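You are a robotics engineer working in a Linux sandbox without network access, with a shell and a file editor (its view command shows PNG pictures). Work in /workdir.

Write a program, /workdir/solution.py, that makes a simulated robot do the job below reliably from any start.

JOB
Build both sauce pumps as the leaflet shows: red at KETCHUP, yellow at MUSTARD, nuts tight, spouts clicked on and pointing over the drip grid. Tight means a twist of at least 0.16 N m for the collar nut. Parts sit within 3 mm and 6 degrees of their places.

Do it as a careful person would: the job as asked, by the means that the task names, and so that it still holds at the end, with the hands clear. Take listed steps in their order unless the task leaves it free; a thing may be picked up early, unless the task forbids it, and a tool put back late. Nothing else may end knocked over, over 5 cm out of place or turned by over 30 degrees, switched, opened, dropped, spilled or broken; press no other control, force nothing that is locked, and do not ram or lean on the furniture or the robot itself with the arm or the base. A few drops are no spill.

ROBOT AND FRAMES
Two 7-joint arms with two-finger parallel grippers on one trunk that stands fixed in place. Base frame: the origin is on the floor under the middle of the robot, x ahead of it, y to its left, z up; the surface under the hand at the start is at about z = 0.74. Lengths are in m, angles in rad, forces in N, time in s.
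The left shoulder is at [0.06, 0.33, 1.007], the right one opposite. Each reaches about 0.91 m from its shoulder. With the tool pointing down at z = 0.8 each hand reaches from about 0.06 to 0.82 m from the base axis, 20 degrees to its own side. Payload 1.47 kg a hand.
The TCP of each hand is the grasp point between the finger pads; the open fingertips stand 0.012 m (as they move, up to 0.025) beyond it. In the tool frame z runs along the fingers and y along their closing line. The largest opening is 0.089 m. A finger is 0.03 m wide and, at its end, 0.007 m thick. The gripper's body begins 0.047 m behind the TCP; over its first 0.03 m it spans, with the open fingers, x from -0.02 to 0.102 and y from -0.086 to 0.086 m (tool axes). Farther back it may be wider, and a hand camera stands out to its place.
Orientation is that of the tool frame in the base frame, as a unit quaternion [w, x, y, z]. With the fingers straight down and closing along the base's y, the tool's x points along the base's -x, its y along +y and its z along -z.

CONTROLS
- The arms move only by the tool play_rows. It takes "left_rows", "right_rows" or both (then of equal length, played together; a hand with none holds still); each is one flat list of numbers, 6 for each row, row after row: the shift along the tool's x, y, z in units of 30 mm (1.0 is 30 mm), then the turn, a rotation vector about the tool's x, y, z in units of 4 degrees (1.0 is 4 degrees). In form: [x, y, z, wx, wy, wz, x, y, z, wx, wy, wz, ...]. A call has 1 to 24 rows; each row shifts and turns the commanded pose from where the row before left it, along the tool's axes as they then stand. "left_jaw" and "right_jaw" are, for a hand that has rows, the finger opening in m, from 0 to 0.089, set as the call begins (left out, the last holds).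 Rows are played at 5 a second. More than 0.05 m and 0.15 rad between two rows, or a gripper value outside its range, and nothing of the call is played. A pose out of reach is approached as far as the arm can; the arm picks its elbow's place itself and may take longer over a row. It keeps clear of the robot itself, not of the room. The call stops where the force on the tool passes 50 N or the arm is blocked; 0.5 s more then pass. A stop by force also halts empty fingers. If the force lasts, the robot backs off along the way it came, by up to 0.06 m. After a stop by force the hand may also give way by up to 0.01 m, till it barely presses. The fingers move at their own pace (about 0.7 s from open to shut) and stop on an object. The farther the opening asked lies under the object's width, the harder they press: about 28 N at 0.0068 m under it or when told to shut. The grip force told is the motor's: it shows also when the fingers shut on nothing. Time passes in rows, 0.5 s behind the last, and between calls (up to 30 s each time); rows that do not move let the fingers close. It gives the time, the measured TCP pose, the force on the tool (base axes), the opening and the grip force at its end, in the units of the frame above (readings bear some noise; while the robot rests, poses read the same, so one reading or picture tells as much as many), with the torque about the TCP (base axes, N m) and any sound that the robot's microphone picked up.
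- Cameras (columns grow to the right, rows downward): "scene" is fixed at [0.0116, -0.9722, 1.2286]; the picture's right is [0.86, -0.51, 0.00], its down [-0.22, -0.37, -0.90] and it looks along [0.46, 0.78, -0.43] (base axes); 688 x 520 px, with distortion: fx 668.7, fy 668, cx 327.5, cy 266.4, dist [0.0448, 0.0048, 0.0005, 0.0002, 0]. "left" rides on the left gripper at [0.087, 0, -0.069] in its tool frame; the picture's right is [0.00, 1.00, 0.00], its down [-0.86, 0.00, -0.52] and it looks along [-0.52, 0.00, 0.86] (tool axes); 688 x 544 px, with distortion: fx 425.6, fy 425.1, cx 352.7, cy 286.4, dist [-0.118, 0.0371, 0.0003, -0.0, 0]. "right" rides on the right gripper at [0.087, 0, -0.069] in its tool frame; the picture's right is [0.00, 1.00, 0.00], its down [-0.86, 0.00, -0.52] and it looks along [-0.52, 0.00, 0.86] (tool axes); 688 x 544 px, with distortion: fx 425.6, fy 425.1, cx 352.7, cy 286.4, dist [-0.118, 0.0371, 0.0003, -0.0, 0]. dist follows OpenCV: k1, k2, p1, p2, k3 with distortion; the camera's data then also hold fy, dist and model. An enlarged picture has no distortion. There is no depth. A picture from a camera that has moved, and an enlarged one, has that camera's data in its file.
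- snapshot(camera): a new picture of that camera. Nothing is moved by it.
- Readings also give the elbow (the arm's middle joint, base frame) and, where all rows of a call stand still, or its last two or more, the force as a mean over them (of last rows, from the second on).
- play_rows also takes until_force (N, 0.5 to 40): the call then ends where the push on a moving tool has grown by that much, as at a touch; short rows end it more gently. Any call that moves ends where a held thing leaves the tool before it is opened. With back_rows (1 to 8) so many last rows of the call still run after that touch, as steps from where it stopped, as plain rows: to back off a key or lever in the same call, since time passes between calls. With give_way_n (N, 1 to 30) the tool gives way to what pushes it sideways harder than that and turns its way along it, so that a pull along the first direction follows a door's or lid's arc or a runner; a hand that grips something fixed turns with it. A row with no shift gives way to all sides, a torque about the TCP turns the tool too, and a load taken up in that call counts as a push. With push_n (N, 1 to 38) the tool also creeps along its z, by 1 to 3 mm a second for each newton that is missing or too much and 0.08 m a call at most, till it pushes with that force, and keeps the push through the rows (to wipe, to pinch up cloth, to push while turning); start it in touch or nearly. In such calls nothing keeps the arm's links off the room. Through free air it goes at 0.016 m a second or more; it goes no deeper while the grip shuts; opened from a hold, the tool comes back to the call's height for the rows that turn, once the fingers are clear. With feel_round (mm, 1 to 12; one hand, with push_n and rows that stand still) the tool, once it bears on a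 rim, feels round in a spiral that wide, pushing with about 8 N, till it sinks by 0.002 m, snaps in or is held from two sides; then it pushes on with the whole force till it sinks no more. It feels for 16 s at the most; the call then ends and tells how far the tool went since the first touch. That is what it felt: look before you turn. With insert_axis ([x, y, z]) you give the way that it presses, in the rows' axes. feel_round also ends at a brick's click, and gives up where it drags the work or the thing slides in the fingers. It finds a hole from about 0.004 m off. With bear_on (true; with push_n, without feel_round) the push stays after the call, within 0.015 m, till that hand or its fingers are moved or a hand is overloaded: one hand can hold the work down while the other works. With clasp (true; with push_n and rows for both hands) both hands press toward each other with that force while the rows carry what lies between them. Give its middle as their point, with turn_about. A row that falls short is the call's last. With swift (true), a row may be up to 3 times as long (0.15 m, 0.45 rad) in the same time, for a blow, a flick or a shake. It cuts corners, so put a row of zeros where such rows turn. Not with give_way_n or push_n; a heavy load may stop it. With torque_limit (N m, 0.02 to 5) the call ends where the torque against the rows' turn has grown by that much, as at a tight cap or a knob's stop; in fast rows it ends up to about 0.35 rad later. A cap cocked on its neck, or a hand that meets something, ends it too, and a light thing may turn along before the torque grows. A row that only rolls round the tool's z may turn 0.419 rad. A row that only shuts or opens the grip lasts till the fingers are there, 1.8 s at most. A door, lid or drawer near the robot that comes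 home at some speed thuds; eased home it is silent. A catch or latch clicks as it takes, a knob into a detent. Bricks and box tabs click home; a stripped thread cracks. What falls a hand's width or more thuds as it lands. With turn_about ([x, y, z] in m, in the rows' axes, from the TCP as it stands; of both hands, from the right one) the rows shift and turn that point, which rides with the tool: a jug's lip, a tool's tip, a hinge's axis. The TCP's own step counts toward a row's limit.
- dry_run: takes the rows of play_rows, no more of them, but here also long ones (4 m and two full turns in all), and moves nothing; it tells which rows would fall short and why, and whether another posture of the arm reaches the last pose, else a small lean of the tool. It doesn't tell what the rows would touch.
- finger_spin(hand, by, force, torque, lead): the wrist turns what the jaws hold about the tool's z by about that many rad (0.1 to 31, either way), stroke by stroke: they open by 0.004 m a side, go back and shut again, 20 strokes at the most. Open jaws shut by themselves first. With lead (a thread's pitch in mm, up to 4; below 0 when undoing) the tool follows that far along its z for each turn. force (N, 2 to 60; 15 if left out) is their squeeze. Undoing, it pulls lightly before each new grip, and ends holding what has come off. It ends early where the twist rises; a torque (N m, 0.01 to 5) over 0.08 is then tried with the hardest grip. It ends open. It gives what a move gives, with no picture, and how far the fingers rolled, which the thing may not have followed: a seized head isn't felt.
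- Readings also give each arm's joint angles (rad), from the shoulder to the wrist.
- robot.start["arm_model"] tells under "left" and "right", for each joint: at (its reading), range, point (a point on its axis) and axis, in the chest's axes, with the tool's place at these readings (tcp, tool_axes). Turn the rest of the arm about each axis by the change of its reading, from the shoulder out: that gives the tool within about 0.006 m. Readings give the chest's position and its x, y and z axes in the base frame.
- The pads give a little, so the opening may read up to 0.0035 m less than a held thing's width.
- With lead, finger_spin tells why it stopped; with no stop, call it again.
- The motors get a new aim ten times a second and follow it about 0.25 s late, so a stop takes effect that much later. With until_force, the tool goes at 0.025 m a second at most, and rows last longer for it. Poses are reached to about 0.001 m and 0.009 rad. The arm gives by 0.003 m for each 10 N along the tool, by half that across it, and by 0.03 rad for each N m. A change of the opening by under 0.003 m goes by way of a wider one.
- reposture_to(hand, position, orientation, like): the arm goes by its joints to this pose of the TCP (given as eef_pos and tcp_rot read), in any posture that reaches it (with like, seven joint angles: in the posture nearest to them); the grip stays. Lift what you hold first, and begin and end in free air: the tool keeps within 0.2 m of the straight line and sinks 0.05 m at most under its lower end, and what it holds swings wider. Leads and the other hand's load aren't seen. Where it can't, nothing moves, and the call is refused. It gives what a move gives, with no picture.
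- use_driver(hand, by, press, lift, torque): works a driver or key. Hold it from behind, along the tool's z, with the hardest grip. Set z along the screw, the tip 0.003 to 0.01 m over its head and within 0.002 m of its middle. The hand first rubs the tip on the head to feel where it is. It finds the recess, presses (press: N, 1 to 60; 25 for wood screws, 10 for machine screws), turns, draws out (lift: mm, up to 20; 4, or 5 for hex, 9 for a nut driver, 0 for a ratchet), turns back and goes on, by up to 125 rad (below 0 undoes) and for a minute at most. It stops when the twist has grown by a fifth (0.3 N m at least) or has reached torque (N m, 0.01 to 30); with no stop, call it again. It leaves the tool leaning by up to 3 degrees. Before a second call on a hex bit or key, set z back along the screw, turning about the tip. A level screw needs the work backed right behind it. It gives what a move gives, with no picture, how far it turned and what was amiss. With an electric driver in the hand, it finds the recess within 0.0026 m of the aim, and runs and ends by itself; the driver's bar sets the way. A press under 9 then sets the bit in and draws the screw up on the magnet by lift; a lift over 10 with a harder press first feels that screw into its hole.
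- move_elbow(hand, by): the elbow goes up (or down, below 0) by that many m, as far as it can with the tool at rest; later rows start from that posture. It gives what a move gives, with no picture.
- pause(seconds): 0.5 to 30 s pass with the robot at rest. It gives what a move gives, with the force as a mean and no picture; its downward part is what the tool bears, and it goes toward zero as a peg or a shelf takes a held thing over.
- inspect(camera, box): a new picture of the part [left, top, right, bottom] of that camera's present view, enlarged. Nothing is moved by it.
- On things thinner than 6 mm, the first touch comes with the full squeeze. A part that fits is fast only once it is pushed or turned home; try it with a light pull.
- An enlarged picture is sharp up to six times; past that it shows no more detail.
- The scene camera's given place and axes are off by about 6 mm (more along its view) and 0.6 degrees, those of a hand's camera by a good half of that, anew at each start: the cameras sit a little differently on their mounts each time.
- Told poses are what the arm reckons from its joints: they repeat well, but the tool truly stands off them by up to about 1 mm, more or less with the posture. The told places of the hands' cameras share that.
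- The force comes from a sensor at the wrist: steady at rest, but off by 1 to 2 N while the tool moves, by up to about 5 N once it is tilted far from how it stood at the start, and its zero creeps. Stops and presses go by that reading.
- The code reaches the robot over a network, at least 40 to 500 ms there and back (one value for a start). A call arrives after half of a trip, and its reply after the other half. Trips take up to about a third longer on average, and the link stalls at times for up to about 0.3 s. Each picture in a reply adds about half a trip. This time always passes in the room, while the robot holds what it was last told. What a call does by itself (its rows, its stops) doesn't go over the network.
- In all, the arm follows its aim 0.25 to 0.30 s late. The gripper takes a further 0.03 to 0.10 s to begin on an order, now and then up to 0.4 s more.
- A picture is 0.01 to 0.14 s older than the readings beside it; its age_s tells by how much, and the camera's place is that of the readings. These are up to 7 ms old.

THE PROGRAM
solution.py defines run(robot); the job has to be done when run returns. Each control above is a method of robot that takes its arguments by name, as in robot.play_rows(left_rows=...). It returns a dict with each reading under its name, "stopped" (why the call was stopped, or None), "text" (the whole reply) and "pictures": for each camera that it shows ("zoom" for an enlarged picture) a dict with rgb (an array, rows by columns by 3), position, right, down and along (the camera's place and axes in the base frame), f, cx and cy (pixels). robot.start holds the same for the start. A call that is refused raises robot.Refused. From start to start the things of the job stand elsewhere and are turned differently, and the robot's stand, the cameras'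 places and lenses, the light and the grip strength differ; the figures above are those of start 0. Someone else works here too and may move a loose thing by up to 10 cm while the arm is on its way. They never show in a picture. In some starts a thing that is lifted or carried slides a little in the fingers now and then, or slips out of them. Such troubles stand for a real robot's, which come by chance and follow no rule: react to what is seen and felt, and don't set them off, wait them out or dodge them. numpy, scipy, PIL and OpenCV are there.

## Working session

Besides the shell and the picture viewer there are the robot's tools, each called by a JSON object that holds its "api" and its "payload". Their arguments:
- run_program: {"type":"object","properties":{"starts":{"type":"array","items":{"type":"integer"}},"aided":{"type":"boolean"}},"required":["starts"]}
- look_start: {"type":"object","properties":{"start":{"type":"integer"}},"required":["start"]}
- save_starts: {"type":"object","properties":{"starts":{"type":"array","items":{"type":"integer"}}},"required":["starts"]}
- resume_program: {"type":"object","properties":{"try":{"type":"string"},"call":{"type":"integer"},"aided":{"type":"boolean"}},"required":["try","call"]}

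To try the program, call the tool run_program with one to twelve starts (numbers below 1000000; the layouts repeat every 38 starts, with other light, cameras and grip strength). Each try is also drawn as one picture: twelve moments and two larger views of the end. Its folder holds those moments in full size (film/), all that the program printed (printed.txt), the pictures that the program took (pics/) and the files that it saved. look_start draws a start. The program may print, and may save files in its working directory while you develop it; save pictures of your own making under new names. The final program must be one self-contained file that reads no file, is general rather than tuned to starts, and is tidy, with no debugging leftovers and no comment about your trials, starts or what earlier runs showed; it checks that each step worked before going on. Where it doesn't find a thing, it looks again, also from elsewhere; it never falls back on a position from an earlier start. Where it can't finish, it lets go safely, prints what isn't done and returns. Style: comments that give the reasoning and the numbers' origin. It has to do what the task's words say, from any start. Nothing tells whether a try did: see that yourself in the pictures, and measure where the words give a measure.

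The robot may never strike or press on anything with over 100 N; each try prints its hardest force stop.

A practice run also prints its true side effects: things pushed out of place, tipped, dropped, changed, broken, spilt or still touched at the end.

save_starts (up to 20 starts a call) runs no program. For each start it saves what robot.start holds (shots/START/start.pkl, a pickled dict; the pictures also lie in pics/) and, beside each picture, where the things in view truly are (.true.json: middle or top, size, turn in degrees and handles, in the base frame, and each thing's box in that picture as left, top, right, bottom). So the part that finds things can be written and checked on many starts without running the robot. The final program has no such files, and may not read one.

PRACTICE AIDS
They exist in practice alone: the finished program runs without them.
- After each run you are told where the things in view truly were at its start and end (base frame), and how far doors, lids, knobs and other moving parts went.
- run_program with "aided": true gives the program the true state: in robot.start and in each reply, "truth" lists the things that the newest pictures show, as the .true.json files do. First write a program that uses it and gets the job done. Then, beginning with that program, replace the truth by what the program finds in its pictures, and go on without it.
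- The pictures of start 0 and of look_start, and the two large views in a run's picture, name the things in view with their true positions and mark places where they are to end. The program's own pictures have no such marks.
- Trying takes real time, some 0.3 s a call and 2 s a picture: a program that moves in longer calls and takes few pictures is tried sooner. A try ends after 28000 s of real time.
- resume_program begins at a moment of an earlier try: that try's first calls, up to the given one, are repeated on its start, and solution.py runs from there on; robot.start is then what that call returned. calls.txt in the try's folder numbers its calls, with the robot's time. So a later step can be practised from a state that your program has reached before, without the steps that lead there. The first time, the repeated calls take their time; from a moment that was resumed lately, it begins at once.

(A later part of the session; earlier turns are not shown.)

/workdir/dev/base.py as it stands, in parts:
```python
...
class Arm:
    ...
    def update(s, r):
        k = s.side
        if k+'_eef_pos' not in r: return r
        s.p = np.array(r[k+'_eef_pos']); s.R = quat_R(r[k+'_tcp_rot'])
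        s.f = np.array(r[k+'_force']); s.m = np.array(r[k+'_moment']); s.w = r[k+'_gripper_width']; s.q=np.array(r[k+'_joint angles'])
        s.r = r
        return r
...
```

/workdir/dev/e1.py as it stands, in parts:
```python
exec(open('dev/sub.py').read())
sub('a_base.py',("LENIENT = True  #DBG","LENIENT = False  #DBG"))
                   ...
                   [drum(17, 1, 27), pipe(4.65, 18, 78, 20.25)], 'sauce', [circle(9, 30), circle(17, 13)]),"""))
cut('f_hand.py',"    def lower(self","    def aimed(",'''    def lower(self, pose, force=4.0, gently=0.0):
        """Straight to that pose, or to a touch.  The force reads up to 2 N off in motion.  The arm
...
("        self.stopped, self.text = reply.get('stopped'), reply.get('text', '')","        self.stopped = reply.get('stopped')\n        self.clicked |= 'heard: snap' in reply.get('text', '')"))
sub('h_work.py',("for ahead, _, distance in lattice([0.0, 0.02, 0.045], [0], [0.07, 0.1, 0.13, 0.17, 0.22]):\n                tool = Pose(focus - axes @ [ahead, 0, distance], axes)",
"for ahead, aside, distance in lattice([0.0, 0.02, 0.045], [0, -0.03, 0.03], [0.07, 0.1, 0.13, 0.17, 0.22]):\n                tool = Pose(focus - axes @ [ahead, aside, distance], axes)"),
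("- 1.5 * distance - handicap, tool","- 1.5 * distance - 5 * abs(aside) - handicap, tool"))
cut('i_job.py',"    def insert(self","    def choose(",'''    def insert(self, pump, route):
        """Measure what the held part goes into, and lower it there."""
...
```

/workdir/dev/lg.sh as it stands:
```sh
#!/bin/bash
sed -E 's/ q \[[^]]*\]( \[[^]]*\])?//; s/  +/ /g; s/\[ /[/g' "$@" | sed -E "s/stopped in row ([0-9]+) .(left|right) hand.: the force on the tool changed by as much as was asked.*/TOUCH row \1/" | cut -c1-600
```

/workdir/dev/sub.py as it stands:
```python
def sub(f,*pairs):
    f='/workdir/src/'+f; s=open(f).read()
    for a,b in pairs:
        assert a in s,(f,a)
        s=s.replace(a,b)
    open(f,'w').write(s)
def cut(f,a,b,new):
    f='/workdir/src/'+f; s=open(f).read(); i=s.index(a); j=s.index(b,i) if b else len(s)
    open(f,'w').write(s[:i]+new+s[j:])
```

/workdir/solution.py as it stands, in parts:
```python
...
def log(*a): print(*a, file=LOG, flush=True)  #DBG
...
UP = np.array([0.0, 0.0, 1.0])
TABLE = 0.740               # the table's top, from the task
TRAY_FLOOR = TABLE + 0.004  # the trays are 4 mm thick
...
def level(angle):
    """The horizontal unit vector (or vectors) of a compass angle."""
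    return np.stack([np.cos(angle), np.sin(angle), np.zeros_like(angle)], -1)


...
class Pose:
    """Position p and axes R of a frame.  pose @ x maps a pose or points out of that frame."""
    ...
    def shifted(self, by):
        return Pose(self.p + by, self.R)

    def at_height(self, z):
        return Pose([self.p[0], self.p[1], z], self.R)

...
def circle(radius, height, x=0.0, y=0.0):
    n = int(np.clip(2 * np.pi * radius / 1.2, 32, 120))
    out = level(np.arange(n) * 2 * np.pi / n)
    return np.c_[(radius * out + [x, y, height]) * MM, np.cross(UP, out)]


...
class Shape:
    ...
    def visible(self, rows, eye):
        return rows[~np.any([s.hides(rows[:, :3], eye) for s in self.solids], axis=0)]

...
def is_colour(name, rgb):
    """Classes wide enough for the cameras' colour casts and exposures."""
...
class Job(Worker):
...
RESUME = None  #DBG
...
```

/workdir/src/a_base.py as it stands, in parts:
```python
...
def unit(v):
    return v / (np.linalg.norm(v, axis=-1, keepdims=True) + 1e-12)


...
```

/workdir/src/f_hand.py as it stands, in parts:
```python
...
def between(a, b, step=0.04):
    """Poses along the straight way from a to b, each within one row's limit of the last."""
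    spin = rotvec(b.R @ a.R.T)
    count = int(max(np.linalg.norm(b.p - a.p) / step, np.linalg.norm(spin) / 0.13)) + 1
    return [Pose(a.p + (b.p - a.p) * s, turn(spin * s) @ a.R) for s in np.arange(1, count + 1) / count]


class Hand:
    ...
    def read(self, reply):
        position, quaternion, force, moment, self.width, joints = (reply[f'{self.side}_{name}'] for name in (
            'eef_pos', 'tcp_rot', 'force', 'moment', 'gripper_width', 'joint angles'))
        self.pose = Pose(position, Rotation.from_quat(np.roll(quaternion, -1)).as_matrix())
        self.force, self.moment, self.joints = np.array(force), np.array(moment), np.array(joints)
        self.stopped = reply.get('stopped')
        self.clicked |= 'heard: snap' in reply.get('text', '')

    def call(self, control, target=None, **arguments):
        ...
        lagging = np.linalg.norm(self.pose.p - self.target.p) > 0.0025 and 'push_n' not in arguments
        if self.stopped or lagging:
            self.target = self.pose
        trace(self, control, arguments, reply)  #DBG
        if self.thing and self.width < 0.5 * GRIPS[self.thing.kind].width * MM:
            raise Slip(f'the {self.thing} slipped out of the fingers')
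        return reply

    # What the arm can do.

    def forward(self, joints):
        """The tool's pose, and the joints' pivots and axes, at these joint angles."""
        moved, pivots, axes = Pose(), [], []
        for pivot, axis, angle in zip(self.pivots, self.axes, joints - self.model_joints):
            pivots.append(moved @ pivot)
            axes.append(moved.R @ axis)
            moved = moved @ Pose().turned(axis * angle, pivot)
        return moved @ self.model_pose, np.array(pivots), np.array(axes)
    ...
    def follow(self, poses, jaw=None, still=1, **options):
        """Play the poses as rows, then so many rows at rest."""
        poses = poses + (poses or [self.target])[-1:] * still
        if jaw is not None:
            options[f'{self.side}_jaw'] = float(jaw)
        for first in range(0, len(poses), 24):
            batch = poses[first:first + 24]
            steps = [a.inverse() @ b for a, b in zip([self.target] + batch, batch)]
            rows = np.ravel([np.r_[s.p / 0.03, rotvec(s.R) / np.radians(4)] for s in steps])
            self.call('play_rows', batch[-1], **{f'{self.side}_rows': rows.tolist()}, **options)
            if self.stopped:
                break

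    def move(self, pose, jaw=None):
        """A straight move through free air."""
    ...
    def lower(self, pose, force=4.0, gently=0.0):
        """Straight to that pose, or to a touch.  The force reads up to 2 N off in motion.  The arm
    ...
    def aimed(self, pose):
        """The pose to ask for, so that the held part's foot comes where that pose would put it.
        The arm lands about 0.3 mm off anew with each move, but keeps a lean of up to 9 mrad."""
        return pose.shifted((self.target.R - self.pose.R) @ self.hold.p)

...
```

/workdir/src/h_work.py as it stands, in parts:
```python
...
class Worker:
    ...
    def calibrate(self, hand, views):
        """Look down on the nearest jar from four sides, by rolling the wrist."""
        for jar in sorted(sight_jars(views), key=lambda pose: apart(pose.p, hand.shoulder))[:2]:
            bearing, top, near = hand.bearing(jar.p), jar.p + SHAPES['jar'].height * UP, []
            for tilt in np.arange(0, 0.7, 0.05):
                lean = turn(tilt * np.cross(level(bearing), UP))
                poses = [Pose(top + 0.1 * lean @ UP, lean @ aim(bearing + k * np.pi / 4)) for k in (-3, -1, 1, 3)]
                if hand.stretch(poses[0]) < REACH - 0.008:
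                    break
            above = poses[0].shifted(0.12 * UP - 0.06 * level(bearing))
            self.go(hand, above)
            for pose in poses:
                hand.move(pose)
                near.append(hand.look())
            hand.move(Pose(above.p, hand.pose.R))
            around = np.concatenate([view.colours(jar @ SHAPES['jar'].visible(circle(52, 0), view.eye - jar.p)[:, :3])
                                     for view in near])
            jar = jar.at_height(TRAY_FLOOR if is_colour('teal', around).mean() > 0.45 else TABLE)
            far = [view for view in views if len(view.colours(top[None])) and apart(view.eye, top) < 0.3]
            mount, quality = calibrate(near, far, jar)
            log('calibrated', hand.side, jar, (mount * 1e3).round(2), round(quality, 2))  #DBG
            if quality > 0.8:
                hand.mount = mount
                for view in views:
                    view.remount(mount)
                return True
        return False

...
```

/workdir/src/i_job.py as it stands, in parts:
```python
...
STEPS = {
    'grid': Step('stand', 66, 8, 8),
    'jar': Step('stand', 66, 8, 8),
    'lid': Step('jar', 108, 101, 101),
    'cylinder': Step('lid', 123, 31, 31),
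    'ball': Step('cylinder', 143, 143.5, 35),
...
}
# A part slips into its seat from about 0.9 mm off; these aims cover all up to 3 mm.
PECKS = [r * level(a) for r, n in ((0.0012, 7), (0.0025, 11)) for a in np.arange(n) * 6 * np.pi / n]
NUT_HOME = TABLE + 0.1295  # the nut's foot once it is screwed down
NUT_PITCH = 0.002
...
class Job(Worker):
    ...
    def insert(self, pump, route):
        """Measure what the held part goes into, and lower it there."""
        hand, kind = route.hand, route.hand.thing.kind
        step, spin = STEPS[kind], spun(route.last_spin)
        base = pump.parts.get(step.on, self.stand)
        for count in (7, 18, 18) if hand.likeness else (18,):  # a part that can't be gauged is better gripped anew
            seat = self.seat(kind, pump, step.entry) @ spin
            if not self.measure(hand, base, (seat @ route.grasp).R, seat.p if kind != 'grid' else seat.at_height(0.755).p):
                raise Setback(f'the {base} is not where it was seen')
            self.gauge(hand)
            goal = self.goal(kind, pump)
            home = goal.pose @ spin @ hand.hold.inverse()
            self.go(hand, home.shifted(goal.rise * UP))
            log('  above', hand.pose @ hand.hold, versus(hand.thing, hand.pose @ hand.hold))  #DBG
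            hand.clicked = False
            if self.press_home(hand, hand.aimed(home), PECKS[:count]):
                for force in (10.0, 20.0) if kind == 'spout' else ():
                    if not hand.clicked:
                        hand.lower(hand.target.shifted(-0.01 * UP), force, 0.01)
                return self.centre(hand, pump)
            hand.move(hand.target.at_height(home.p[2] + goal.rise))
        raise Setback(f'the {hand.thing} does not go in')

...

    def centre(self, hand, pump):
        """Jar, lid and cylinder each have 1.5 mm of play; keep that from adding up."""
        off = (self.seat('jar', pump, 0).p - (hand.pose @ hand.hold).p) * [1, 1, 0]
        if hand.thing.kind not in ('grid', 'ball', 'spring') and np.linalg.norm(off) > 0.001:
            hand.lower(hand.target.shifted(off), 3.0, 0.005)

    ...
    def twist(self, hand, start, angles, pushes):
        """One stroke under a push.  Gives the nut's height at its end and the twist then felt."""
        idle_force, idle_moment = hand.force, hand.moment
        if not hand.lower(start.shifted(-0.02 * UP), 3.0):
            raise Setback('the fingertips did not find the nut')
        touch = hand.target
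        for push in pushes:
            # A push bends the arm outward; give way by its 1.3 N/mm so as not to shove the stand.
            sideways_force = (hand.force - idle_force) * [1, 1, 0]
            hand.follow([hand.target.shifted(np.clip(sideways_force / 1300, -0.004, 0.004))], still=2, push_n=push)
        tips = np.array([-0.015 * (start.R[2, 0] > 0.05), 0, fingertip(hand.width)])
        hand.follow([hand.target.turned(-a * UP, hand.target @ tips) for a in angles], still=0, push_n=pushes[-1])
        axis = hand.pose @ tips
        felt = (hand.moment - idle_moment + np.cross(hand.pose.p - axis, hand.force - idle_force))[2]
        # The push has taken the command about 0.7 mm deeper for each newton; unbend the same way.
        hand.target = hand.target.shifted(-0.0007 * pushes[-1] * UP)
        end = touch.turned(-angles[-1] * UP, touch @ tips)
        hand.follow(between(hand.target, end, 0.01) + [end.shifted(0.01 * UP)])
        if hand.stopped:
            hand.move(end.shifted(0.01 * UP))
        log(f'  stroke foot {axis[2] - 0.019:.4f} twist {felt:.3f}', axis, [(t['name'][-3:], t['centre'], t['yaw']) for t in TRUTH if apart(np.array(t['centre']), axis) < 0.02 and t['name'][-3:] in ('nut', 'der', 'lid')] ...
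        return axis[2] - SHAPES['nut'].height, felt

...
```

View /workdir/v/a.png

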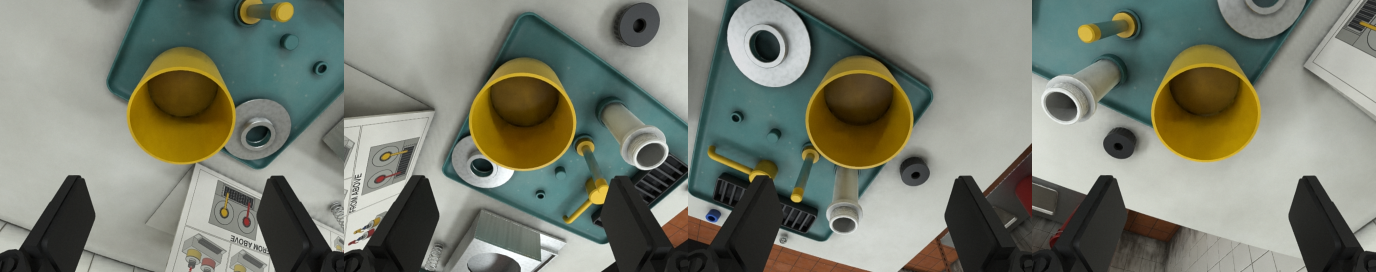

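```bash
cd /workdir && grep -rh -i 'as much as was asked' runs/*/printed.txt runs/*/log.txt 2>/dev/null | awk '{print length($0), $0}' | sort -rn | head -2 | cut -c1-500; grep -rh -i 'round=' runs/*/log.txt | cut -c1-330 | head -20; grep -l feel_round runs/*/solution.py | tr '\n' ' '; grep -A70 'STEP jar' runs/028_start4/log.txt | grep -v 'rows=2 ' | sed 's/stopped in row/row/; s/(left hand).*//; s/(right hand).*//; s/play rows//; s/q3=.*q7=[-0-9.]*//' | paste -sd' ' | sed 's/    c/\nc/g' | cut -c1-250 | head -34
```

```text
536 184.4 lower r [ 0.3897 -0.0691  0.9413] err [ 0.6  0.  28.2] [ 2.  2. -2.] w 0.0225 27.8 f [ 0.3 -0.8  0.4] m [ 0.08  0.07 -0.04] q [ 0.56 -0.01  0.05  2.1   0.12  1.22  0.56] stopped in row 5 (right hand): the force on the tool changed by as much as was asked; the commanded pose now lies on the row's line, as far along as the tool got stops so far: 2, the hardest at 73 N stopped in row 5 (right hand): the force on the tool changed by as much as was asked; the commanded pose now lies on the 
535 212.6 lower r [ 0.3839 -0.0688  0.9809] err [ 0.7 -0.2 67.5] [ 0. -8. -4.] w 0.012 28.5 f [ 0.7 -0.4  0.1] m [ 0.14 -0.07  0.  ] q [ 0.68 -0.19  0.    2.21 -0.    1.12  0.69] stopped in row 4 (right hand): the force on the tool changed by as much as was asked; the commanded pose now lies on the row's line, as far along as the tool got stops so far: 2, the hardest at 73 N stopped in row 4 (right hand): the force on the tool changed by as much as was asked; the commanded pose now lies on the r
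    c136 219.5 l play rows=2 n=6 round=3 [484.4 -156.3 852.6 y-61.5 t2.1] w5.6 f [0.5 0.4 1.1] mz0.02 q3=0.1 q7=-0.2 the left tool went since the first touch: [-0.0007, 0.0016, -0.0525] stopped in row 2 (left hand): it sank and bears again, or is held from two sides; the commanded pose is now th
    c259 382.2 r play rows=2 n=6 round=3 [523.1 -136.0 903.5 y28.1 t0.3] w31.6 f [-0.2  0.1 -0.3] mz0.01 q3=0.1 q7=-0.1
    c443 596.4 l play rows=2 n=6 round=3 [524.4 -135.7 1007.3 y-47.0 t2.0] w30.8 f [-0.9  0.7  5.9] mz0.01 q3=0.0 q7=-0.0 the left tool went since the first touch: [0.0025, -0.0014, -0.0003]
    c445 614.8 l play rows=2 n=6 round=3 [526.8 -136.4 1007.3 y-47.8 t2.1] w30.8 f [-2.5  0.8  6.7] mz0.05 q3=0.1 q7=-0.0 the left tool went since the first touch: [0.0022, -0.0005, -0.0001]
    c447 633.1 l play rows=2 n=6 round=3 [530.3 -137.4 1006.8 y-47.8 t2.3] w30.8 f [-2.5  1.   5.8] mz0.03 q3=0.1 q7=-0.0 the left tool went since the first touch: [0.0023, -0.0006, -0.0003]
    c459 660.7 l play rows=2 n=6 round=3 [519.7 -132.6 1006.9 y-47.2 t2.9] w30.8 f [0.5 0.9 5.1] mz0.05 q3=0.1 q7=-0.0 the left tool went since the first touch: [0.0004, -0.0029, 0.0001]
    c461 679.0 l play rows=2 n=6 round=3 [519.1 -135.6 1007.2 y-47.0 t2.6] w30.8 f [0.7 1.2 5.6] mz0.04 q3=0.1 q7=-0.0 the left tool went since the first touch: [0.0006, -0.0027, 0.0001]
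    c463 697.3 l play rows=2 n=6 round=3 [520.8 -136.1 1007.1 y-47.3 t3.4] w30.8 f [-1.2  1.3  5.7] mz0.05 q3=0.1 q7=-0.0 the left tool went since the first touch: [0.0026, -0.0001, -0.0002]
    c475 725.3 l play rows=2 n=6 round=3 [525.2 -133.0 1007.3 y-46.4 t2.4] w30.8 f [-2.2 -1.   6.2] mz0.04 q3=0.1 q7=-0.0 the left tool went since the first touch: [0.0019, 0.0019, -0.0002]
    c477 743.6 l play rows=2 n=6 round=3 [527.9 -132.3 1007.0 y-46.3 t2.3] w30.8 f [-3.  -0.7  7. ] mz0.03 q3=0.1 q7=-0.0 the left tool went since the first touch: [0.0016, 0.0009, -0.0004]
    c479 762.0 l play rows=2 n=6 round=3 [530.7 -131.4 1007.5 y-47.8 t2.9] w30.8 f [-3.6 -0.4  6.5] mz0.08 q3=0.1 q7=-0.0 the left tool went since the first touch: [0.0021, 0.0003, 0.0004]
    c516 824.7 r play rows=2 n=6 round=3 [529.7 -129.4 1006.7 y27.0 t1.0] w30.8 f [-1.3  0.   5.1] mz0.04 q3=-0.0 q7=-0.1 the right tool went since the first touch: [0.0009, 0.003, 0.0]
    c518 843.2 r play rows=2 n=6 round=3 [531.2 -127.0 1006.4 y28.6 t1.5] w30.8 f [-1.8  0.2  5. ] mz0.04 q3=-0.0 q7=-0.1 the right tool went since the first touch: [0.0018, 0.0019, -0.0001]
    c520 861.5 r play rows=2 n=6 round=3 [534.5 -126.0 1005.9 y28.5 t1.1] w30.8 f [-1.  -0.9  5.7] mz0.03 q3=0.0 q7=-0.1 the right tool went since the first touch: [0.0017, 0.0017, -0.0002]
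    c532 889.2 r play rows=2 n=6 round=3 [528.0 -129.4 1006.2 y27.0 t1.1] w30.8 f [-1.  -1.4  6. ] mz0.04 q3=0.0 q7=-0.1 the right tool went since the first touch: [0.0012, 0.0022, -0.0001]
    c534 907.5 r play rows=2 n=6 round=3 [530.4 -128.9 1006.2 y27.5 t1.0] w30.8 f [-1.1 -0.1  5.1] mz0.05 q3=0.0 q7=-0.1 the right tool went since the first touch: [0.002, 0.0005, 0.0]
    c536 925.7 r play rows=2 n=6 round=3 [531.1 -126.2 1006.0 y27.3 t1.5] w30.8 f [-0.8 -2.5  6. ] mz0.07 q3=0.1 q7=-0.1 the right tool went since the first touch: [0.0004, 0.0023, 0.0002]
    c548 953.4 r play rows=2 n=6 round=3 [526.9 -129.8 1006.3 y27.6 t2.8] w30.8 f [-1.7  0.3  5.3] mz0.04 q3=0.1 q7=-0.1 the right tool went since the first touch: [0.0017, 0.0022, 0.0]
    c550 971.7 r play rows=2 n=6 round=3 [526.4 -128.0 1006.4 y29.1 t2.7] w30.8 f [ 1.2 -2.8  6.9] mz0.04 q3=0.1 q7=-0.1 the right tool went since the first touch: [-0.0009, 0.0017, 0.0002]
    c552 990.0 r play rows=2 n=6 round=3 [524.5 -127.3 1006.4 y27.9 t2.1] w30.8 f [1.  0.1 6.1] mz0.03 q3=0.1 q7=-0.1 the right tool went since the first touch: [-0.0006, -0.0019, -0.0002]
runs/011_start0/solution.py runs/012_start0/solution.py runs/013_start0/solution.py runs/014_start0/solution.py runs/015_start0/solution.py runs/016_start0/solution.py runs/017_start0/solution.py runs/018_start0/solution.py runs/019_start0/solution.py runs/020_start0/solution.py runs/022_start0/solution.py runs/022_start2/solution.py runs/022_start9/solution.py runs/023_start9/solution.py runs/024_start1/solution.py runs/024_start11/solution.py runs/024_start13/solution.py runs/024_start14/solution.py runs/024_start17/solution.py runs/024_start3/solution.py runs/024_start5/solution.py runs/024_start9/solution.py runs/025_start9/solution.py runs/026_start9/solution.py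 STEP jar red c107 cpu 58 wall 253 RELAY ball [789.9 -25.8 740.0 y-0.4 t0.0] -> [490.0 60.0 744.0 y0.0 t0.0] right [-0.2 0.0 31.4 y0.0 t25.8] 2.13 
c108 217.7 r =3 [544.5 -159.5 883.8 y0.5 t0.2] w35.3 f [-0.1 -0.2 -0.4] mz0.00  
c109 220.2 r repo  [748.0 -37.1 883.7 y14.7 t25.9] w35.3 f [-0.4 -0.5  0.6] mz0.02    measure ball c112 share 0.93 mirror [790.7 -25.7 740.0 y-0.4 t0.0] moved [0.8 0.1 0. ] TRUTH [ 0.3 -0.3 -0. ] y66 t0 
c114 226.9 r =3 jaw=0.028 [790.7 -25.5 795.1 y14.7 t25.6] w28.5 f [-0.7 -0.2  0.6] mz0.01  
c115 229.0 r =6 force=4.0 [790.4 -26.0 771.5 y14.7 t25.7] w28.5 f [-0.6 -0.6  0.6] mz0.03  
c116 230.8 r =4 jaw=0.0 [790.5 -26.0 771.8 y14.7 t25.7] w16.1 f [-0.7 -0.5  1.1] mz0.02  
c118 233.7 r =3 [790.7 -25.4 857.5 y14.7 t25.7] w16.1 f [-0.6 -0.3  0.5] mz0.01  
c119 236.2 r repo  [489.4 60.1 857.1 y60.0 t25.6] w16.1 f [-1.1  0.1  0.6] mz-0.06  
c120 237.7 r =3 [489.6 59.5 811.2 y60.0 t25.7] w16.1 f [-1.2  0.4  1. ] mz-0.09  
c122 241.0 r =6 force=3.0 [489.5 59.6 775.9 y59.9 t25.7] w16.1 f [-1.4 -0.1  1.6] mz-0.07  row 6  
c123 242.9 r =4 jaw=0.028 [489.6 59.7 776.0 y59.9 t25.7] w28.5 f [-1.3  0.   1.3] mz-0.07  ROUTE red jar [724.9 214.5 744.0 y-0.0 t0.0] left [-3.6 -43.7 106.4 y0.0 t17.2] cost 1.07 opening 0.03 
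c126 251.1 r repo  [269.6 -580.3 1130.1 y-51.6 t0.4] w28.5 f [ 0.  -0.4 -0.1] mz0.00  
c127 253.3 l repo  [697.0 190.4 910.1 y-15.1 t16.8] w88.7 f [ 0.2 -0.1  0. ] mz0.02    measure red jar c129 share 1.00 red [724.7 214.3 744.0 y-0.0 t0.0] moved [-0.2 -0.3 -0. ] TRUTH [0.3 0.7 0. ] y-90 t0 
c132 261.1 l =8 force=4.0 [709.4 173.6 849.2 y-15.1 t17.2] w29.5 f [0.2 0.  0.1] mz0.00  
c133 263.2 l =4 jaw=0.0 [709.5 173.6 849.4 y-15.1 t17.2] w6.5 f [ 0.1 -0.2  0.2] mz0.01    held red jar c135 share 0.35/1.00 foot [ 1.3 -1.6 -0.6] grip [1.2 0.5 0.5] turn [ 1.5  0.1 -0. ] fit TRUTH [0.1 0.3 0.1] y-91 t1 dead TRUTH [1.2 0.3 1. ] y-91 
c138 269.9 l repo  [630.6 -17.7 954.6 y-59.4 t17.0] w6.5 f [ 0.3  0.4 -1. ] mz-0.02    measure stand c140 share 0.88 any [649.1 -159.1 740.0 y-89.6 t0.0] moved [ 0.  -0.8  0. ] TRUTH [0.9 0.1 0.2] y-90 t0   held red jar c143 share 1.00/1.00 foot [-0.
c145 279.3 l =4 [639.8 -116.6 926.1 y-59.6 t17.2] w6.5 f [ 0.7  0.2 -0.7] mz-0.02    above [679.6 -98.0 820.8 y-59.4 t0.1] TRUTH [ 1.4 -0.   1.2] y-135 t2 
c146 284.3 l =24 force=3.0 [638.9 -117.1 906.2 y-59.6 t17.1] w6.5 f [ 0.7  0.4 -0.8] mz-0.03  row 21    depth left 52.9 [0. 0. 0.] 
c148 288.2 l =24 force=3.0 [639.8 -117.3 906.7 y-59.6 t17.1] w6.5 f [-0.5  0.3 -0.2] mz0.02  row 9    depth left 53.4 [1.2 0.  0. ] 
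c150 293.0 l =24 force=3.0 [637.8 -117.0 904.6 y-59.6 t17.1] w6.5 f [0.2 0.2 0.5] mz0.01  row 13    depth left 51.3 [-1.1  0.5  0. ] 
c152 297.4 l =24 force=3.0 [639.2 -118.8 906.3 y-59.6 t17.2] w6.5 f [-0.3  0.2  0.1] mz0.01  row 8    depth left 53.0 [ 0.7 -0.9  0. ] 
c154 301.8 l =24 force=3.0 [638.1 -117.3 905.0 y-59.4 t17.1] w6.5 f [-0.4  0.1 -0.2] mz0.01  row 12    depth left 51.7 [-0.3  1.2  0. ] 
c156 305.7 l =24 force=3.0 [638.7 -119.3 906.8 y-60.0 t17.3] w6.5 f [0.4 0.1 0.5] mz0.00  row 9    depth left 53.5 [-0.3 -1.2  0. ] 
c158 309.8 l =24 force=3.0 [638.8 -117.3 905.9 y-59.9 t17.0] w6.5 f [-0.4  0.1  0. ] mz0.03  row 10    depth left 52.6 [0.7 0.9 0. ] 
c160 314.2 l =24 force=3.0 [637.6 -118.7 904.5 y-59.8 t17.2] w6.5 f [-0.2  0.  -0.2] mz0.03  row 11    depth left 51.2 [-1.1 -0.5  0. ] 
c162 317.4 l =4 [631.7 -18.9 955.3 y-59.8 t17.2] w6.5 f [ 0.3 -0.1 -1. ] mz0.01    measure stand c164 share 0.85 any [648.9 -158.9 740.0 y-89.6 t0.0] moved [-0.2  0.2  0. ] TRUTH [ 1.1 -0.1  0.2] y-90 t0   held red jar c167 share 1.00/1.00 foot [-0.6
c169 326.2 l =4 [638.5 -118.1 925.6 y-60.0 t17.2] w6.5 f [ 0.1  0.  -1.1] mz0.01    above [678.7 -99.5 820.4 y-59.8 t0.2] TRUTH [1.5 0.6 0.6] y-136 t2 
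c170 331.6 l =24 force=3.0 [638.1 -118.4 904.7 y-59.9 t17.0] w6.5 f [-0.4  0.1 -0.1] mz0.02  row 23    depth left 51.5 [0. 0. 0.] 
c172 335.5 l =24 force=3.0 [638.8 -118.2 905.7 y-59.9 t17.0] w6.5 f [-0.4  0.2 -0.2] mz0.03  row 9    depth left 52.5 [1.2 0.  0. ] 
c174 339.9 l =24 force=3.0 [637.5 -118.0 904.3 y-60.0 t17.3] w6.5 f [-0.1  0.1  0.5] mz0.02  row 12    depth left 51.1 [-1.1  0.5  0. ] 
c176 343.6 l =24 force=3.0 [639.2 -119.2 906.7 y-60.0 t17.2] w6.5 f [0.4 0.1 0. ] mz0.02  row 8  -- STEP jar yellow c211 cpu 71 wall 431 ROUTE yellow jar [725.1 -494.3 744.0 y-0.0 t0.0] right [0.0 -43.7 103.1 y0.0 t0.0] cost 0.11 opening 0.03 
c212 417.1 l repo  [269.6 579.9 1130.2 y51.7 t0.2] w30.1 f [ 0.1  0.1 -0.3] mz0.02  
c213 420.4 r repo  [719.5 -476.3 914.5 y-75.0 t0.3] w28.5 f [ 0.2 -0.4  0. ] mz0.00    measure yellow jar c215 share 1.00 yellow [725.0 -494.6 744.0 y-0.0 t0.0] moved [-0.1 -0.3 -0. ] TRUTH [ 0.  -0.4  0. ] y-90 t0 
c217 426.4 r =3 jaw=0.03 [682.7 -506.2 878.4 y-75.0 t0.3] w30.1 f [ 0.5 -0.4  0. ] mz0.00  
```

```bash
cd /workdir && cat > dev/mk.sh <<'EOF'
#!/bin/bash
# mk.sh [resume-state-path] [experiment-file] | final
cd /workdir
if [ "$1" = final ]; then cat src/*.py | grep -v '#DBG$' > solution.py
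else cat src/*.py $2 > solution.py; [ -n "$1" ] && sed -i "s|^RESUME = None|RESUME = '/workdir/$1'|" solution.py; fi
python3 -m py_compile solution.py && wc -l solution.py
EOF
cat > dev/e2.py <<'EOF'
exec(open('dev/sub.py').read())
sub('f_hand.py',("""        if self.stopped:
            self.target = Pose(start.p + way * ((self.pose.p - start.p) @ way), pose.R)
""","""        if self.stopped:
            self.target = Pose(self.pose.p, pose.R)
"""))
sub('h_work.py',("visible(circle(52, 0), view.eye","visible(circle(58, 0), view.eye"),
("jar = jar.at_height(TRAY_FLOOR if is_colour('teal', around).mean() > 0.45 else TABLE)","jar = jar.at_height(TRAY_FLOOR if is_colour('teal', around).sum() > is_colour('pale', around).sum() else TABLE)"))
EOF
python3 dev/e2.py
cat > dev/x1.py <<'EOF'

def press_home(self, hand, home, pattern):
    kind = hand.thing.kind
    top = hand.target.p[2]
    offs = [np.zeros(3)] + [r * level(a) for r in (0.0012, 0.0024) for a in np.arange(6) * np.pi / 3 + r * 200] + [np.zeros(3)]
    for off in offs:
        aim_at = home.shifted(off)
        clear = top - 0.011
        hand.follow(between(hand.target, hand.target.at_height(clear)) + [aim_at.at_height(clear)], still=2)
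        hand.call('pause', seconds=1.0); F0, M0 = hand.force, hand.moment
        if not hand.lower(aim_at.at_height(clear - 0.026), 3.0, 0.03):
            log('XX', (off * 1e3).round(1), 'passed', hand.pose); continue
        left = hand.pose.p[2] - home.p[2]; out = []; where = hand.pose
        for more in (0.0, 0.001, 0.001):
            if more: hand.follow([hand.target.shifted(-more * UP)], still=2)
            hand.call('pause', seconds=1.0); F, M = hand.force - F0, hand.moment - M0
            P = (hand.pose @ hand.hold).p
            M = M + np.cross(hand.pose.p - P, F)
            out.append(f'F{F.round(1)} r{(np.array([-M[1], M[0]]) / F[2] * 1e3).round(0)}')
        log('XX', (off * 1e3).round(1)[:2], f'left {left*1e3:.1f}', ((where.p - home.p) * 1e3)[:2].round(1), *out)
    hand.move(hand.target.at_height(top))
    raise RuntimeError('done')
Job.press_home = press_home
EOF
dev/mk.sh runs/028_start4/state302.pkl dev/x1.py; ls runs/028_start4/*.pkl | tr '\n' ' '
```

```text
1859 solution.py
runs/028_start4/shots.pkl runs/028_start4/start.pkl runs/028_start4/state1025.pkl runs/028_start4/state107.pkl runs/028_start4/state211.pkl runs/028_start4/state243.pkl runs/028_start4/state273.pkl runs/028_start4/state302.pkl runs/028_start4/state508.pkl runs/028_start4/state540.pkl runs/028_start4/state562.pkl runs/028_start4/state583.pkl runs/028_start4/state612.pkl runs/028_start4/state635.pkl runs/028_start4/state666.pkl runs/028_start4/state698.pkl runs/028_start4/state728.pkl runs/028_start4/state78.pkl runs/028_start4/state814.pkl runs/028_start4/state845.pkl runs/028_start4/state931.pkl runs/028_start4/state965.pkl runs/028_start4/state994.pkl 
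```

{"api": "resume_program", "payload": {"try": "028_start4", "call": 302, "aided": true}}

```text
start 4: the program ran to its end; ended at 813 s after 134 calls; force stops 0; side effects: sauce cylinder red is still touched; picture: runs/029_start4/film.png
truly, at the start (base frame, m): sauce pump stand middle [0.65, -0.159, 0.773], turned -90.0 degrees; drip grid middle [0.498, -0.435, 0.753], turned -90.0 degrees; red sauce jar middle [0.725, 0.215, 0.794], turned -90.0 degrees; pump lid middle [0.725, 0.095, 0.755], turned -90.0 degrees; pump cylinder middle [0.611, 0.358, 0.796], turned -81.0 degrees; valve ball middle [0.791, -0.026, 0.748], turned 66.0 degrees; return spring middle [0.499, -0.066, 0.767], turned -38.0 degrees; red-tipped plunger middle [0.63, 0.182, 0.794], turned -90.0 degrees; portion ring middle [0.826, 0.022, 0.747], turned -133.0 degrees; yellow sauce jar middle [0.725, -0.495, 0.794], turned -90.0 degrees; pump lid middle [0.725, -0.375, 0.755], turned -90.0 degrees; pump cylinder middle [0.448, -0.232, 0.796], turned -119.0 degrees; valve ball middle [0.575, -0.465, 0.752], turned 130.0 degrees; return spring middle [0.822, -0.5, 0.767], turned -95.0 degrees; yellow-tipped plunger middle [0.63, -0.462, 0.794], turned -90.0 degrees; portion ring middle [0.718, -0.641, 0.747], turned 127.0 degrees
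truly, at the end (base frame, m): sauce pump stand middle [0.65, -0.159, 0.773], turned -90.0 degrees; drip grid middle [0.59, -0.16, 0.757], turned -90.0 degrees; red sauce jar middle [0.679, -0.097, 0.798], turned -135.0 degrees; pump lid middle [0.678, -0.096, 0.852], turned -104.0 degrees; pump cylinder middle [0.679, -0.097, 0.933], turned -109.0 degrees; valve ball middle [0.491, 0.059, 0.752], turned 111.0 degrees; return spring middle [0.499, -0.066, 0.767], turned -38.0 degrees; red-tipped plunger middle [0.63, 0.182, 0.794], turned -90.0 degrees; portion ring middle [0.826, 0.022, 0.747], turned -133.0 degrees; yellow sauce jar middle [0.681, -0.219, 0.798], turned -16.0 degrees; pump lid middle [0.68, -0.219, 0.852], turned -74.0 degrees; pump cylinder middle [0.448, -0.232, 0.796], turned -119.0 degrees; valve ball middle [0.575, -0.465, 0.752], turned 130.0 degrees; return spring middle [0.822, -0.5, 0.767], turned -95.0 degrees; yellow-tipped plunger middle [0.63, -0.462, 0.794], turned -90.0 degrees; portion ring middle [0.718, -0.641, 0.747], turned 127.0 degrees
```

```bash
cd /workdir; d=$(ls -d runs/029*); echo $d; grep -v '^    c' $d/log.txt | cut -c1-220
```

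```text
runs/029_start4
STEP grid red c303 cpu 1 wall 353
STEP jar red c303 cpu 1 wall 353
STEP jar yellow c303 cpu 1 wall 353
STEP lid red c303 cpu 1 wall 353
STEP lid yellow c303 cpu 1 wall 353
STEP cylinder red c303 cpu 1 wall 353
ROUTE cylinder [610.2 356.6 740.0 y0.0 t0.0] left [-0.9 0.0 128.5 y0.0 t25.8] cost 1.41 opening 0.044
  measure cylinder c307 share 0.88 pale [610.5 356.6 740.0 y0.0 t0.0] moved [0.3 0.  0. ] TRUTH [0.5 1.4 0.3] y-81 t0
  held cylinder c313 share 0.84/0.74 foot [ 0.6 -0.3 -0.1] grip [ 0.4  0.3 -0.2] turn [0.3 0.1 0. ] fit TRUTH [ 0.1  0.4 -0.1] y-81 t0 dead TRUTH [0.5 0.5 0.3] y-81 t0
  measure lid c320 share 0.91 pale [678.8 -97.8 841.0 y-89.4 t0.0] moved [ 0.2  0.  -0. ] TRUTH [0.2 0.8 0. ] y-105 t0
  held cylinder c323 share 0.77/0.66 foot [-0.3 -0.6  0.3] grip [-0.4 -0.1  0.3] turn [0.3 0.1 0. ] fit TRUTH [0.7 0.2 0.8] y-110 t0 dead TRUTH [0.8 0.6 0.4] y-110 t0
  above [679.4 -97.8 877.3 y-29.3 t0.2] TRUTH [0.7 0.8 1. ] y-110 t0
XX [0. 0. 0.] passed [678.9 -98.0 969.0 y-29.4 t25.7]
XX [1.2 0.3] left 91.9 [ 1.9 -0.3] F[0.1 0.  1. ] r[16. 11.] F[ 0.  -0.1  3.2] r[12. 11.] F[-0.2  0.1  4.1] r[15.  2.]
XX [0.3 1.2] left 88.1 [0.7 0.7] F[0.2 0.  1. ] r[-56.  20.] F[ 0.3 -0.2  3.4] r[-21.  20.] F[ 0.1 -0.1  4.3] r[-8. 20.]
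XX [-0.8  0.9] left 88.0 [-1.   1.3] F[ 0.2 -0.2  0.8] r[-58.  45.] F[ 0.4 -0.3  3.2] r[-26.  22.] F[ 0.3 -0.2  4.1] r[-25.  14.]
XX [-1.2 -0.3] left 88.0 [-0.4 -1. ] F[ 0.  -0.2  0.6] r[16. 43.] F[0.  0.  2.9] r[10. -3.] F[-0.1  0.1  3.7] r[ 8. -8.]
XX [-0.3 -1.2] left 87.8 [ 0.  -1.3] F[0.1 0.  0.8] r[-29. -12.] F[0.2 0.  3. ] r[-6. -3.] F[0.1 0.1 4. ] r[-9. -7.]
XX [ 0.8 -0.9] left 91.8 [ 0.7 -0.8] F[-0.1  0.1  1. ] r[ 32. -53.] F[-0.1  0.2  3.3] r[  9. -20.] F[-0.2  0.4  4.1] r[  3. -22.]
XX [2.1 1.1] left 91.6 [2.3 1. ] F[-0.4 -0.1  1. ] r[80. 24.] F[-0.3  0.   3.4] r[28.  7.] F[-0.4  0.2  4.1] r[26. -3.]
XX [0.1 2.4] left 87.9 [-0.2  1.8] F[-0.1 -0.2  0.8] r[53. 83.] F[ 0.  -0.3  3.1] r[12. 26.] F[ 0.  -0.2  4. ] r[-1. 17.]
XX [-2.   1.3] left 87.8 [-1.2  1.8] F[0.1 0.  0.9] r[ -4. -33.] F[ 0.2 -0.2  3.2] r[-9.  5.] F[ 0.2 -0.1  4.1] r[-12.   3.]
XX [-2.1 -1.1] left 92.0 [-2.2 -1.4] F[ 0.2 -0.1  0.8] r[-58.   4.] F[0.3 0.  3.3] r[-21.  -3.] F[0.1 0.1 4.1] r[-8. -5.]
XX [-0.1 -2.4] left 92.0 [-0.1 -2.3] F[ 0.  -0.1  0.6] r[ 16. -12.] F[0.3 0.1 2.9] r[-17. -15.] F[0.2 0.2 3.9] r[-15. -14.]
XX [ 2.  -1.3] left 91.8 [ 2.2 -1.6] F[ 0.1 -0.1  0.9] r[-37.   3.] F[0.2 0.1 3.2] r[-12. -10.] F[0.  0.2 4.1] r[ -6. -11.]
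XX [0. 0.] left 91.7 [0.7 0. ] F[-0.1  0.   0.8] r[ 41. -25.] F[-0.2  0.   3.1] r[18. -3.] F[-0.3  0.1  4. ] r[14. -3.]
Traceback (most recent call last):
  File "solution.py", line 1825, in run
    job.build()
    ~~~~~~~~~^^
  File "solution.py", line 1801, in build
    self.achieve(kind, pump, self.fit_part, kind, pump)
    ~~~~~~~~~~~~^^^^^^^^^^^^^^^^^^^^^^^^^^^^^^^^^^^^^^^
  File "solution.py", line 1783, in achieve
    action(*arguments)
    ~~~~~~^^^^^^^^^^^^
  File "solution.py", line 1663, in fit_part
    self.insert(pump, route)
    ~~~~~~~~~~~^^^^^^^^^^^^^
  File "solution.py", line 1576, in insert
    if self.press_home(hand, hand.aimed(home), PECKS[:count]):
       ~~~~~~~~~~~~~~~^^^^^^^^^^^^^^^^^^^^^^^^^^^^^^^^^^^^^^^
  File "solution.py", line 1858, in press_home
    raise RuntimeError('done')
RuntimeError: done
```

```bash
cd /workdir && cat > dev/e3.py <<'EOF'
exec(open('dev/sub.py').read())
cut('i_job.py',"    def press_home(","    def centre(",'''    def press_home(self, hand, home):
        """Down to the pose.  Where the part catches, the wrist feels on which side; it is lifted
        clear and tried a little further over.  Sliding would only drag the loose parts below along."""
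        kind, goal = hand.thing.kind, home
        beyond = {'ball': 0.0, 'spring': 0.0, 'nut': 0.008, 'spout': 0.006}.get(kind, 0.0015)
        sense = 1 if STEPS[kind].on == 'plunger' else -1  # a hole goes toward what it bears on, a peg away
        for attempt in range(10):
            hand.follow([], still=4)
            idle = hand.force, hand.moment
            hand.lower(goal.shifted(-beyond * UP), 3.0, 0.014 if attempt else 0.032)
            left = hand.pose.p[2] - home.p[2]
            if left < 0.002:
                log(f'  depth left {left * 1e3:.1f} after {attempt}', ((hand.pose.p - home.p) * 1e3)[:2].round(1))  #DBG
                return True
            hand.follow([hand.target.shifted(-0.001 * UP)], still=4)
            side = np.cross(UP, hand.torque_about((hand.pose @ hand.hold).p, *idle))
            log(f'  caught {left * 1e3:.1f}', ((hand.pose.p - home.p) * 1e3)[:2].round(1), (hand.force - idle[0]).round(1), (side / (hand.force - idle[0])[2] * 1e3)[:2].round())  #DBG
            goal = Pose(hand.target.p + sense * 0.0008 * unit(side), home.R).at_height(home.p[2])
            clear = hand.target.p[2] + 0.007  # the cylinder's nose goes 4 mm in before it catches
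            hand.follow([hand.target.at_height(clear), goal.at_height(clear)], still=0)
        return False

''')
sub('i_job.py',("for count in (7, 18, 18) if hand.likeness else (18,):","for _ in range(3 if hand.likeness else 1):"),
("hand.aimed(home), PECKS[:count])","hand.aimed(home))"),
("""# A part slips into its seat from about 0.9 mm off; these aims cover all up to 3 mm.
PECKS = [r * level(a) for r, n in ((0.0012, 7), (0.0025, 11)) for a in np.arange(n) * 6 * np.pi / n]
""",""),
("""        idle_force, idle_moment = hand.force, hand.moment
""","""        idle = hand.force, hand.moment
"""),
("(hand.force - idle_force) * [1, 1, 0]","(hand.force - idle[0]) * [1, 1, 0]"),
("felt = (hand.moment - idle_moment + np.cross(hand.pose.p - axis, hand.force - idle_force))[2]","felt = hand.torque_about(axis, *idle)[2]"))
sub('f_hand.py',("    # What the arm can do.\n",'''    def torque_about(self, point, idle_force, idle_moment):
        """The torque about a point that has come on the tool since those readings."""
        return self.moment - idle_moment + np.cross(self.pose.p - point, self.force - idle_force)

    # What the arm can do.
'''))
EOF
python3 dev/e3.py
cat > dev/x1.py <<'EOF'

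real_press = Job.press_home
chance = np.random.default_rng(1)
def press_home(self, hand, home):
    kind = hand.thing.kind
    top = hand.target
    if kind == 'cylinder':
        for k in range(4):
            r = hand.call('pause', seconds=0.5) if k < 2 else hand.follow([], still=4); log('noise', hand.force, hand.moment)
    for k in range({'cylinder': 4, 'ball': 0, 'spout': 0}.get(kind, 2)):
        off = 0.0022 * level(chance.uniform(0, 7)); log('XX', kind, off * 1e3)
        hand.move(top.shifted(off))
        real_press(self, hand, home.shifted(off).at_height(max(home.p[2], top.p[2] - 0.04)))
        hand.move(hand.target.at_height(top.p[2]))
    off = 0.0022 * level(chance.uniform(0, 7)) * (kind != 'ball'); log('XX last', kind, off * 1e3)
    hand.move(top.shifted(off))
    return real_press(self, hand, home.shifted(off))
Job.press_home = press_home
real_build = Job.build
def build(self):
    self.pumps = self.pumps[:1]
    Job.tighten = lambda self, pump: pump.parts.update({'tight nut': pump.parts['nut']})
    real_build(self)
Job.build = build
EOF
dev/mk.sh runs/028_start4/state302.pkl dev/x1.py
```

```text
1865 solution.py
```

{"api": "resume_program", "payload": {"try": "028_start4", "call": 302, "aided": true}}

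```text
start 4: the program ran to its end; ended at 3762 s after 1693 calls; force stops 0; side effects: none; picture: runs/030_start4/film.png
truly, at the start (base frame, m): sauce pump stand middle [0.65, -0.159, 0.773], turned -90.0 degrees; drip grid middle [0.498, -0.435, 0.753], turned -90.0 degrees; red sauce jar middle [0.725, 0.215, 0.794], turned -90.0 degrees; pump lid middle [0.725, 0.095, 0.755], turned -90.0 degrees; pump cylinder middle [0.611, 0.358, 0.796], turned -81.0 degrees; valve ball middle [0.791, -0.026, 0.748], turned 66.0 degrees; return spring middle [0.499, -0.066, 0.767], turned -38.0 degrees; red-tipped plunger middle [0.63, 0.182, 0.794], turned -90.0 degrees; portion ring middle [0.826, 0.022, 0.747], turned -133.0 degrees; yellow sauce jar middle [0.725, -0.495, 0.794], turned -90.0 degrees; pump lid middle [0.725, -0.375, 0.755], turned -90.0 degrees; pump cylinder middle [0.448, -0.232, 0.796], turned -119.0 degrees; valve ball middle [0.575, -0.465, 0.752], turned 130.0 degrees; return spring middle [0.822, -0.5, 0.767], turned -95.0 degrees; yellow-tipped plunger middle [0.63, -0.462, 0.794], turned -90.0 degrees; portion ring middle [0.718, -0.641, 0.747], turned 127.0 degrees
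truly, at the end (base frame, m): sauce pump stand middle [0.65, -0.159, 0.773], turned -90.0 degrees; drip grid middle [0.59, -0.16, 0.757], turned -90.0 degrees; red sauce jar middle [0.68, -0.099, 0.798], turned -135.0 degrees; pump lid middle [0.681, -0.099, 0.852], turned -105.0 degrees; pump cylinder middle [0.611, 0.358, 0.796], turned -81.0 degrees; valve ball middle [0.681, -0.1, 0.783], turned 55.0 degrees; return spring middle [0.682, -0.1, 0.804], turned -69.0 degrees; red-tipped plunger middle [0.682, -0.099, 0.882], turned -120.0 degrees; portion ring middle [0.826, 0.022, 0.747], turned -133.0 degrees; yellow sauce jar middle [0.681, -0.219, 0.798], turned -16.0 degrees; pump lid middle [0.68, -0.219, 0.852], turned -74.0 degrees; pump cylinder middle [0.681, -0.1, 0.827], turned -121.0 degrees; valve ball middle [0.575, -0.465, 0.752], turned 130.0 degrees; return spring middle [0.822, -0.5, 0.767], turned -95.0 degrees; yellow-tipped plunger middle [0.63, -0.462, 0.794], turned -90.0 degrees; portion ring middle [0.51, -0.1, 0.747], turned -166.0 degrees
solution.py:1602: RuntimeWarning: divide by zero encountered in divide
  log(f'  caught {left * 1e3:.1f}', ((hand.pose.p - home.p) * 1e3)[:2].round(1), (hand.force - idle[0]).round(1), (side / (hand.force - idle[0])[2] * 1e3)[:2].round())  #DBG
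solution.py:1602: RuntimeWarning: invalid value encountered in divide
  log(f'  caught {left * 1e3:.1f}', ((hand.pose.p - home.p) * 1e3)[:2].round(1), (hand.force - idle[0]).round(1), (side / (hand.force - idle[0])[2] * 1e3)[:2].round())  #DBG
ring of the red pump: the ring does not go in
ring of the red pump: the ring does not go in
ring of the red pump: the ring does not go in
Not done: gave up on the ring of the red pump.
```

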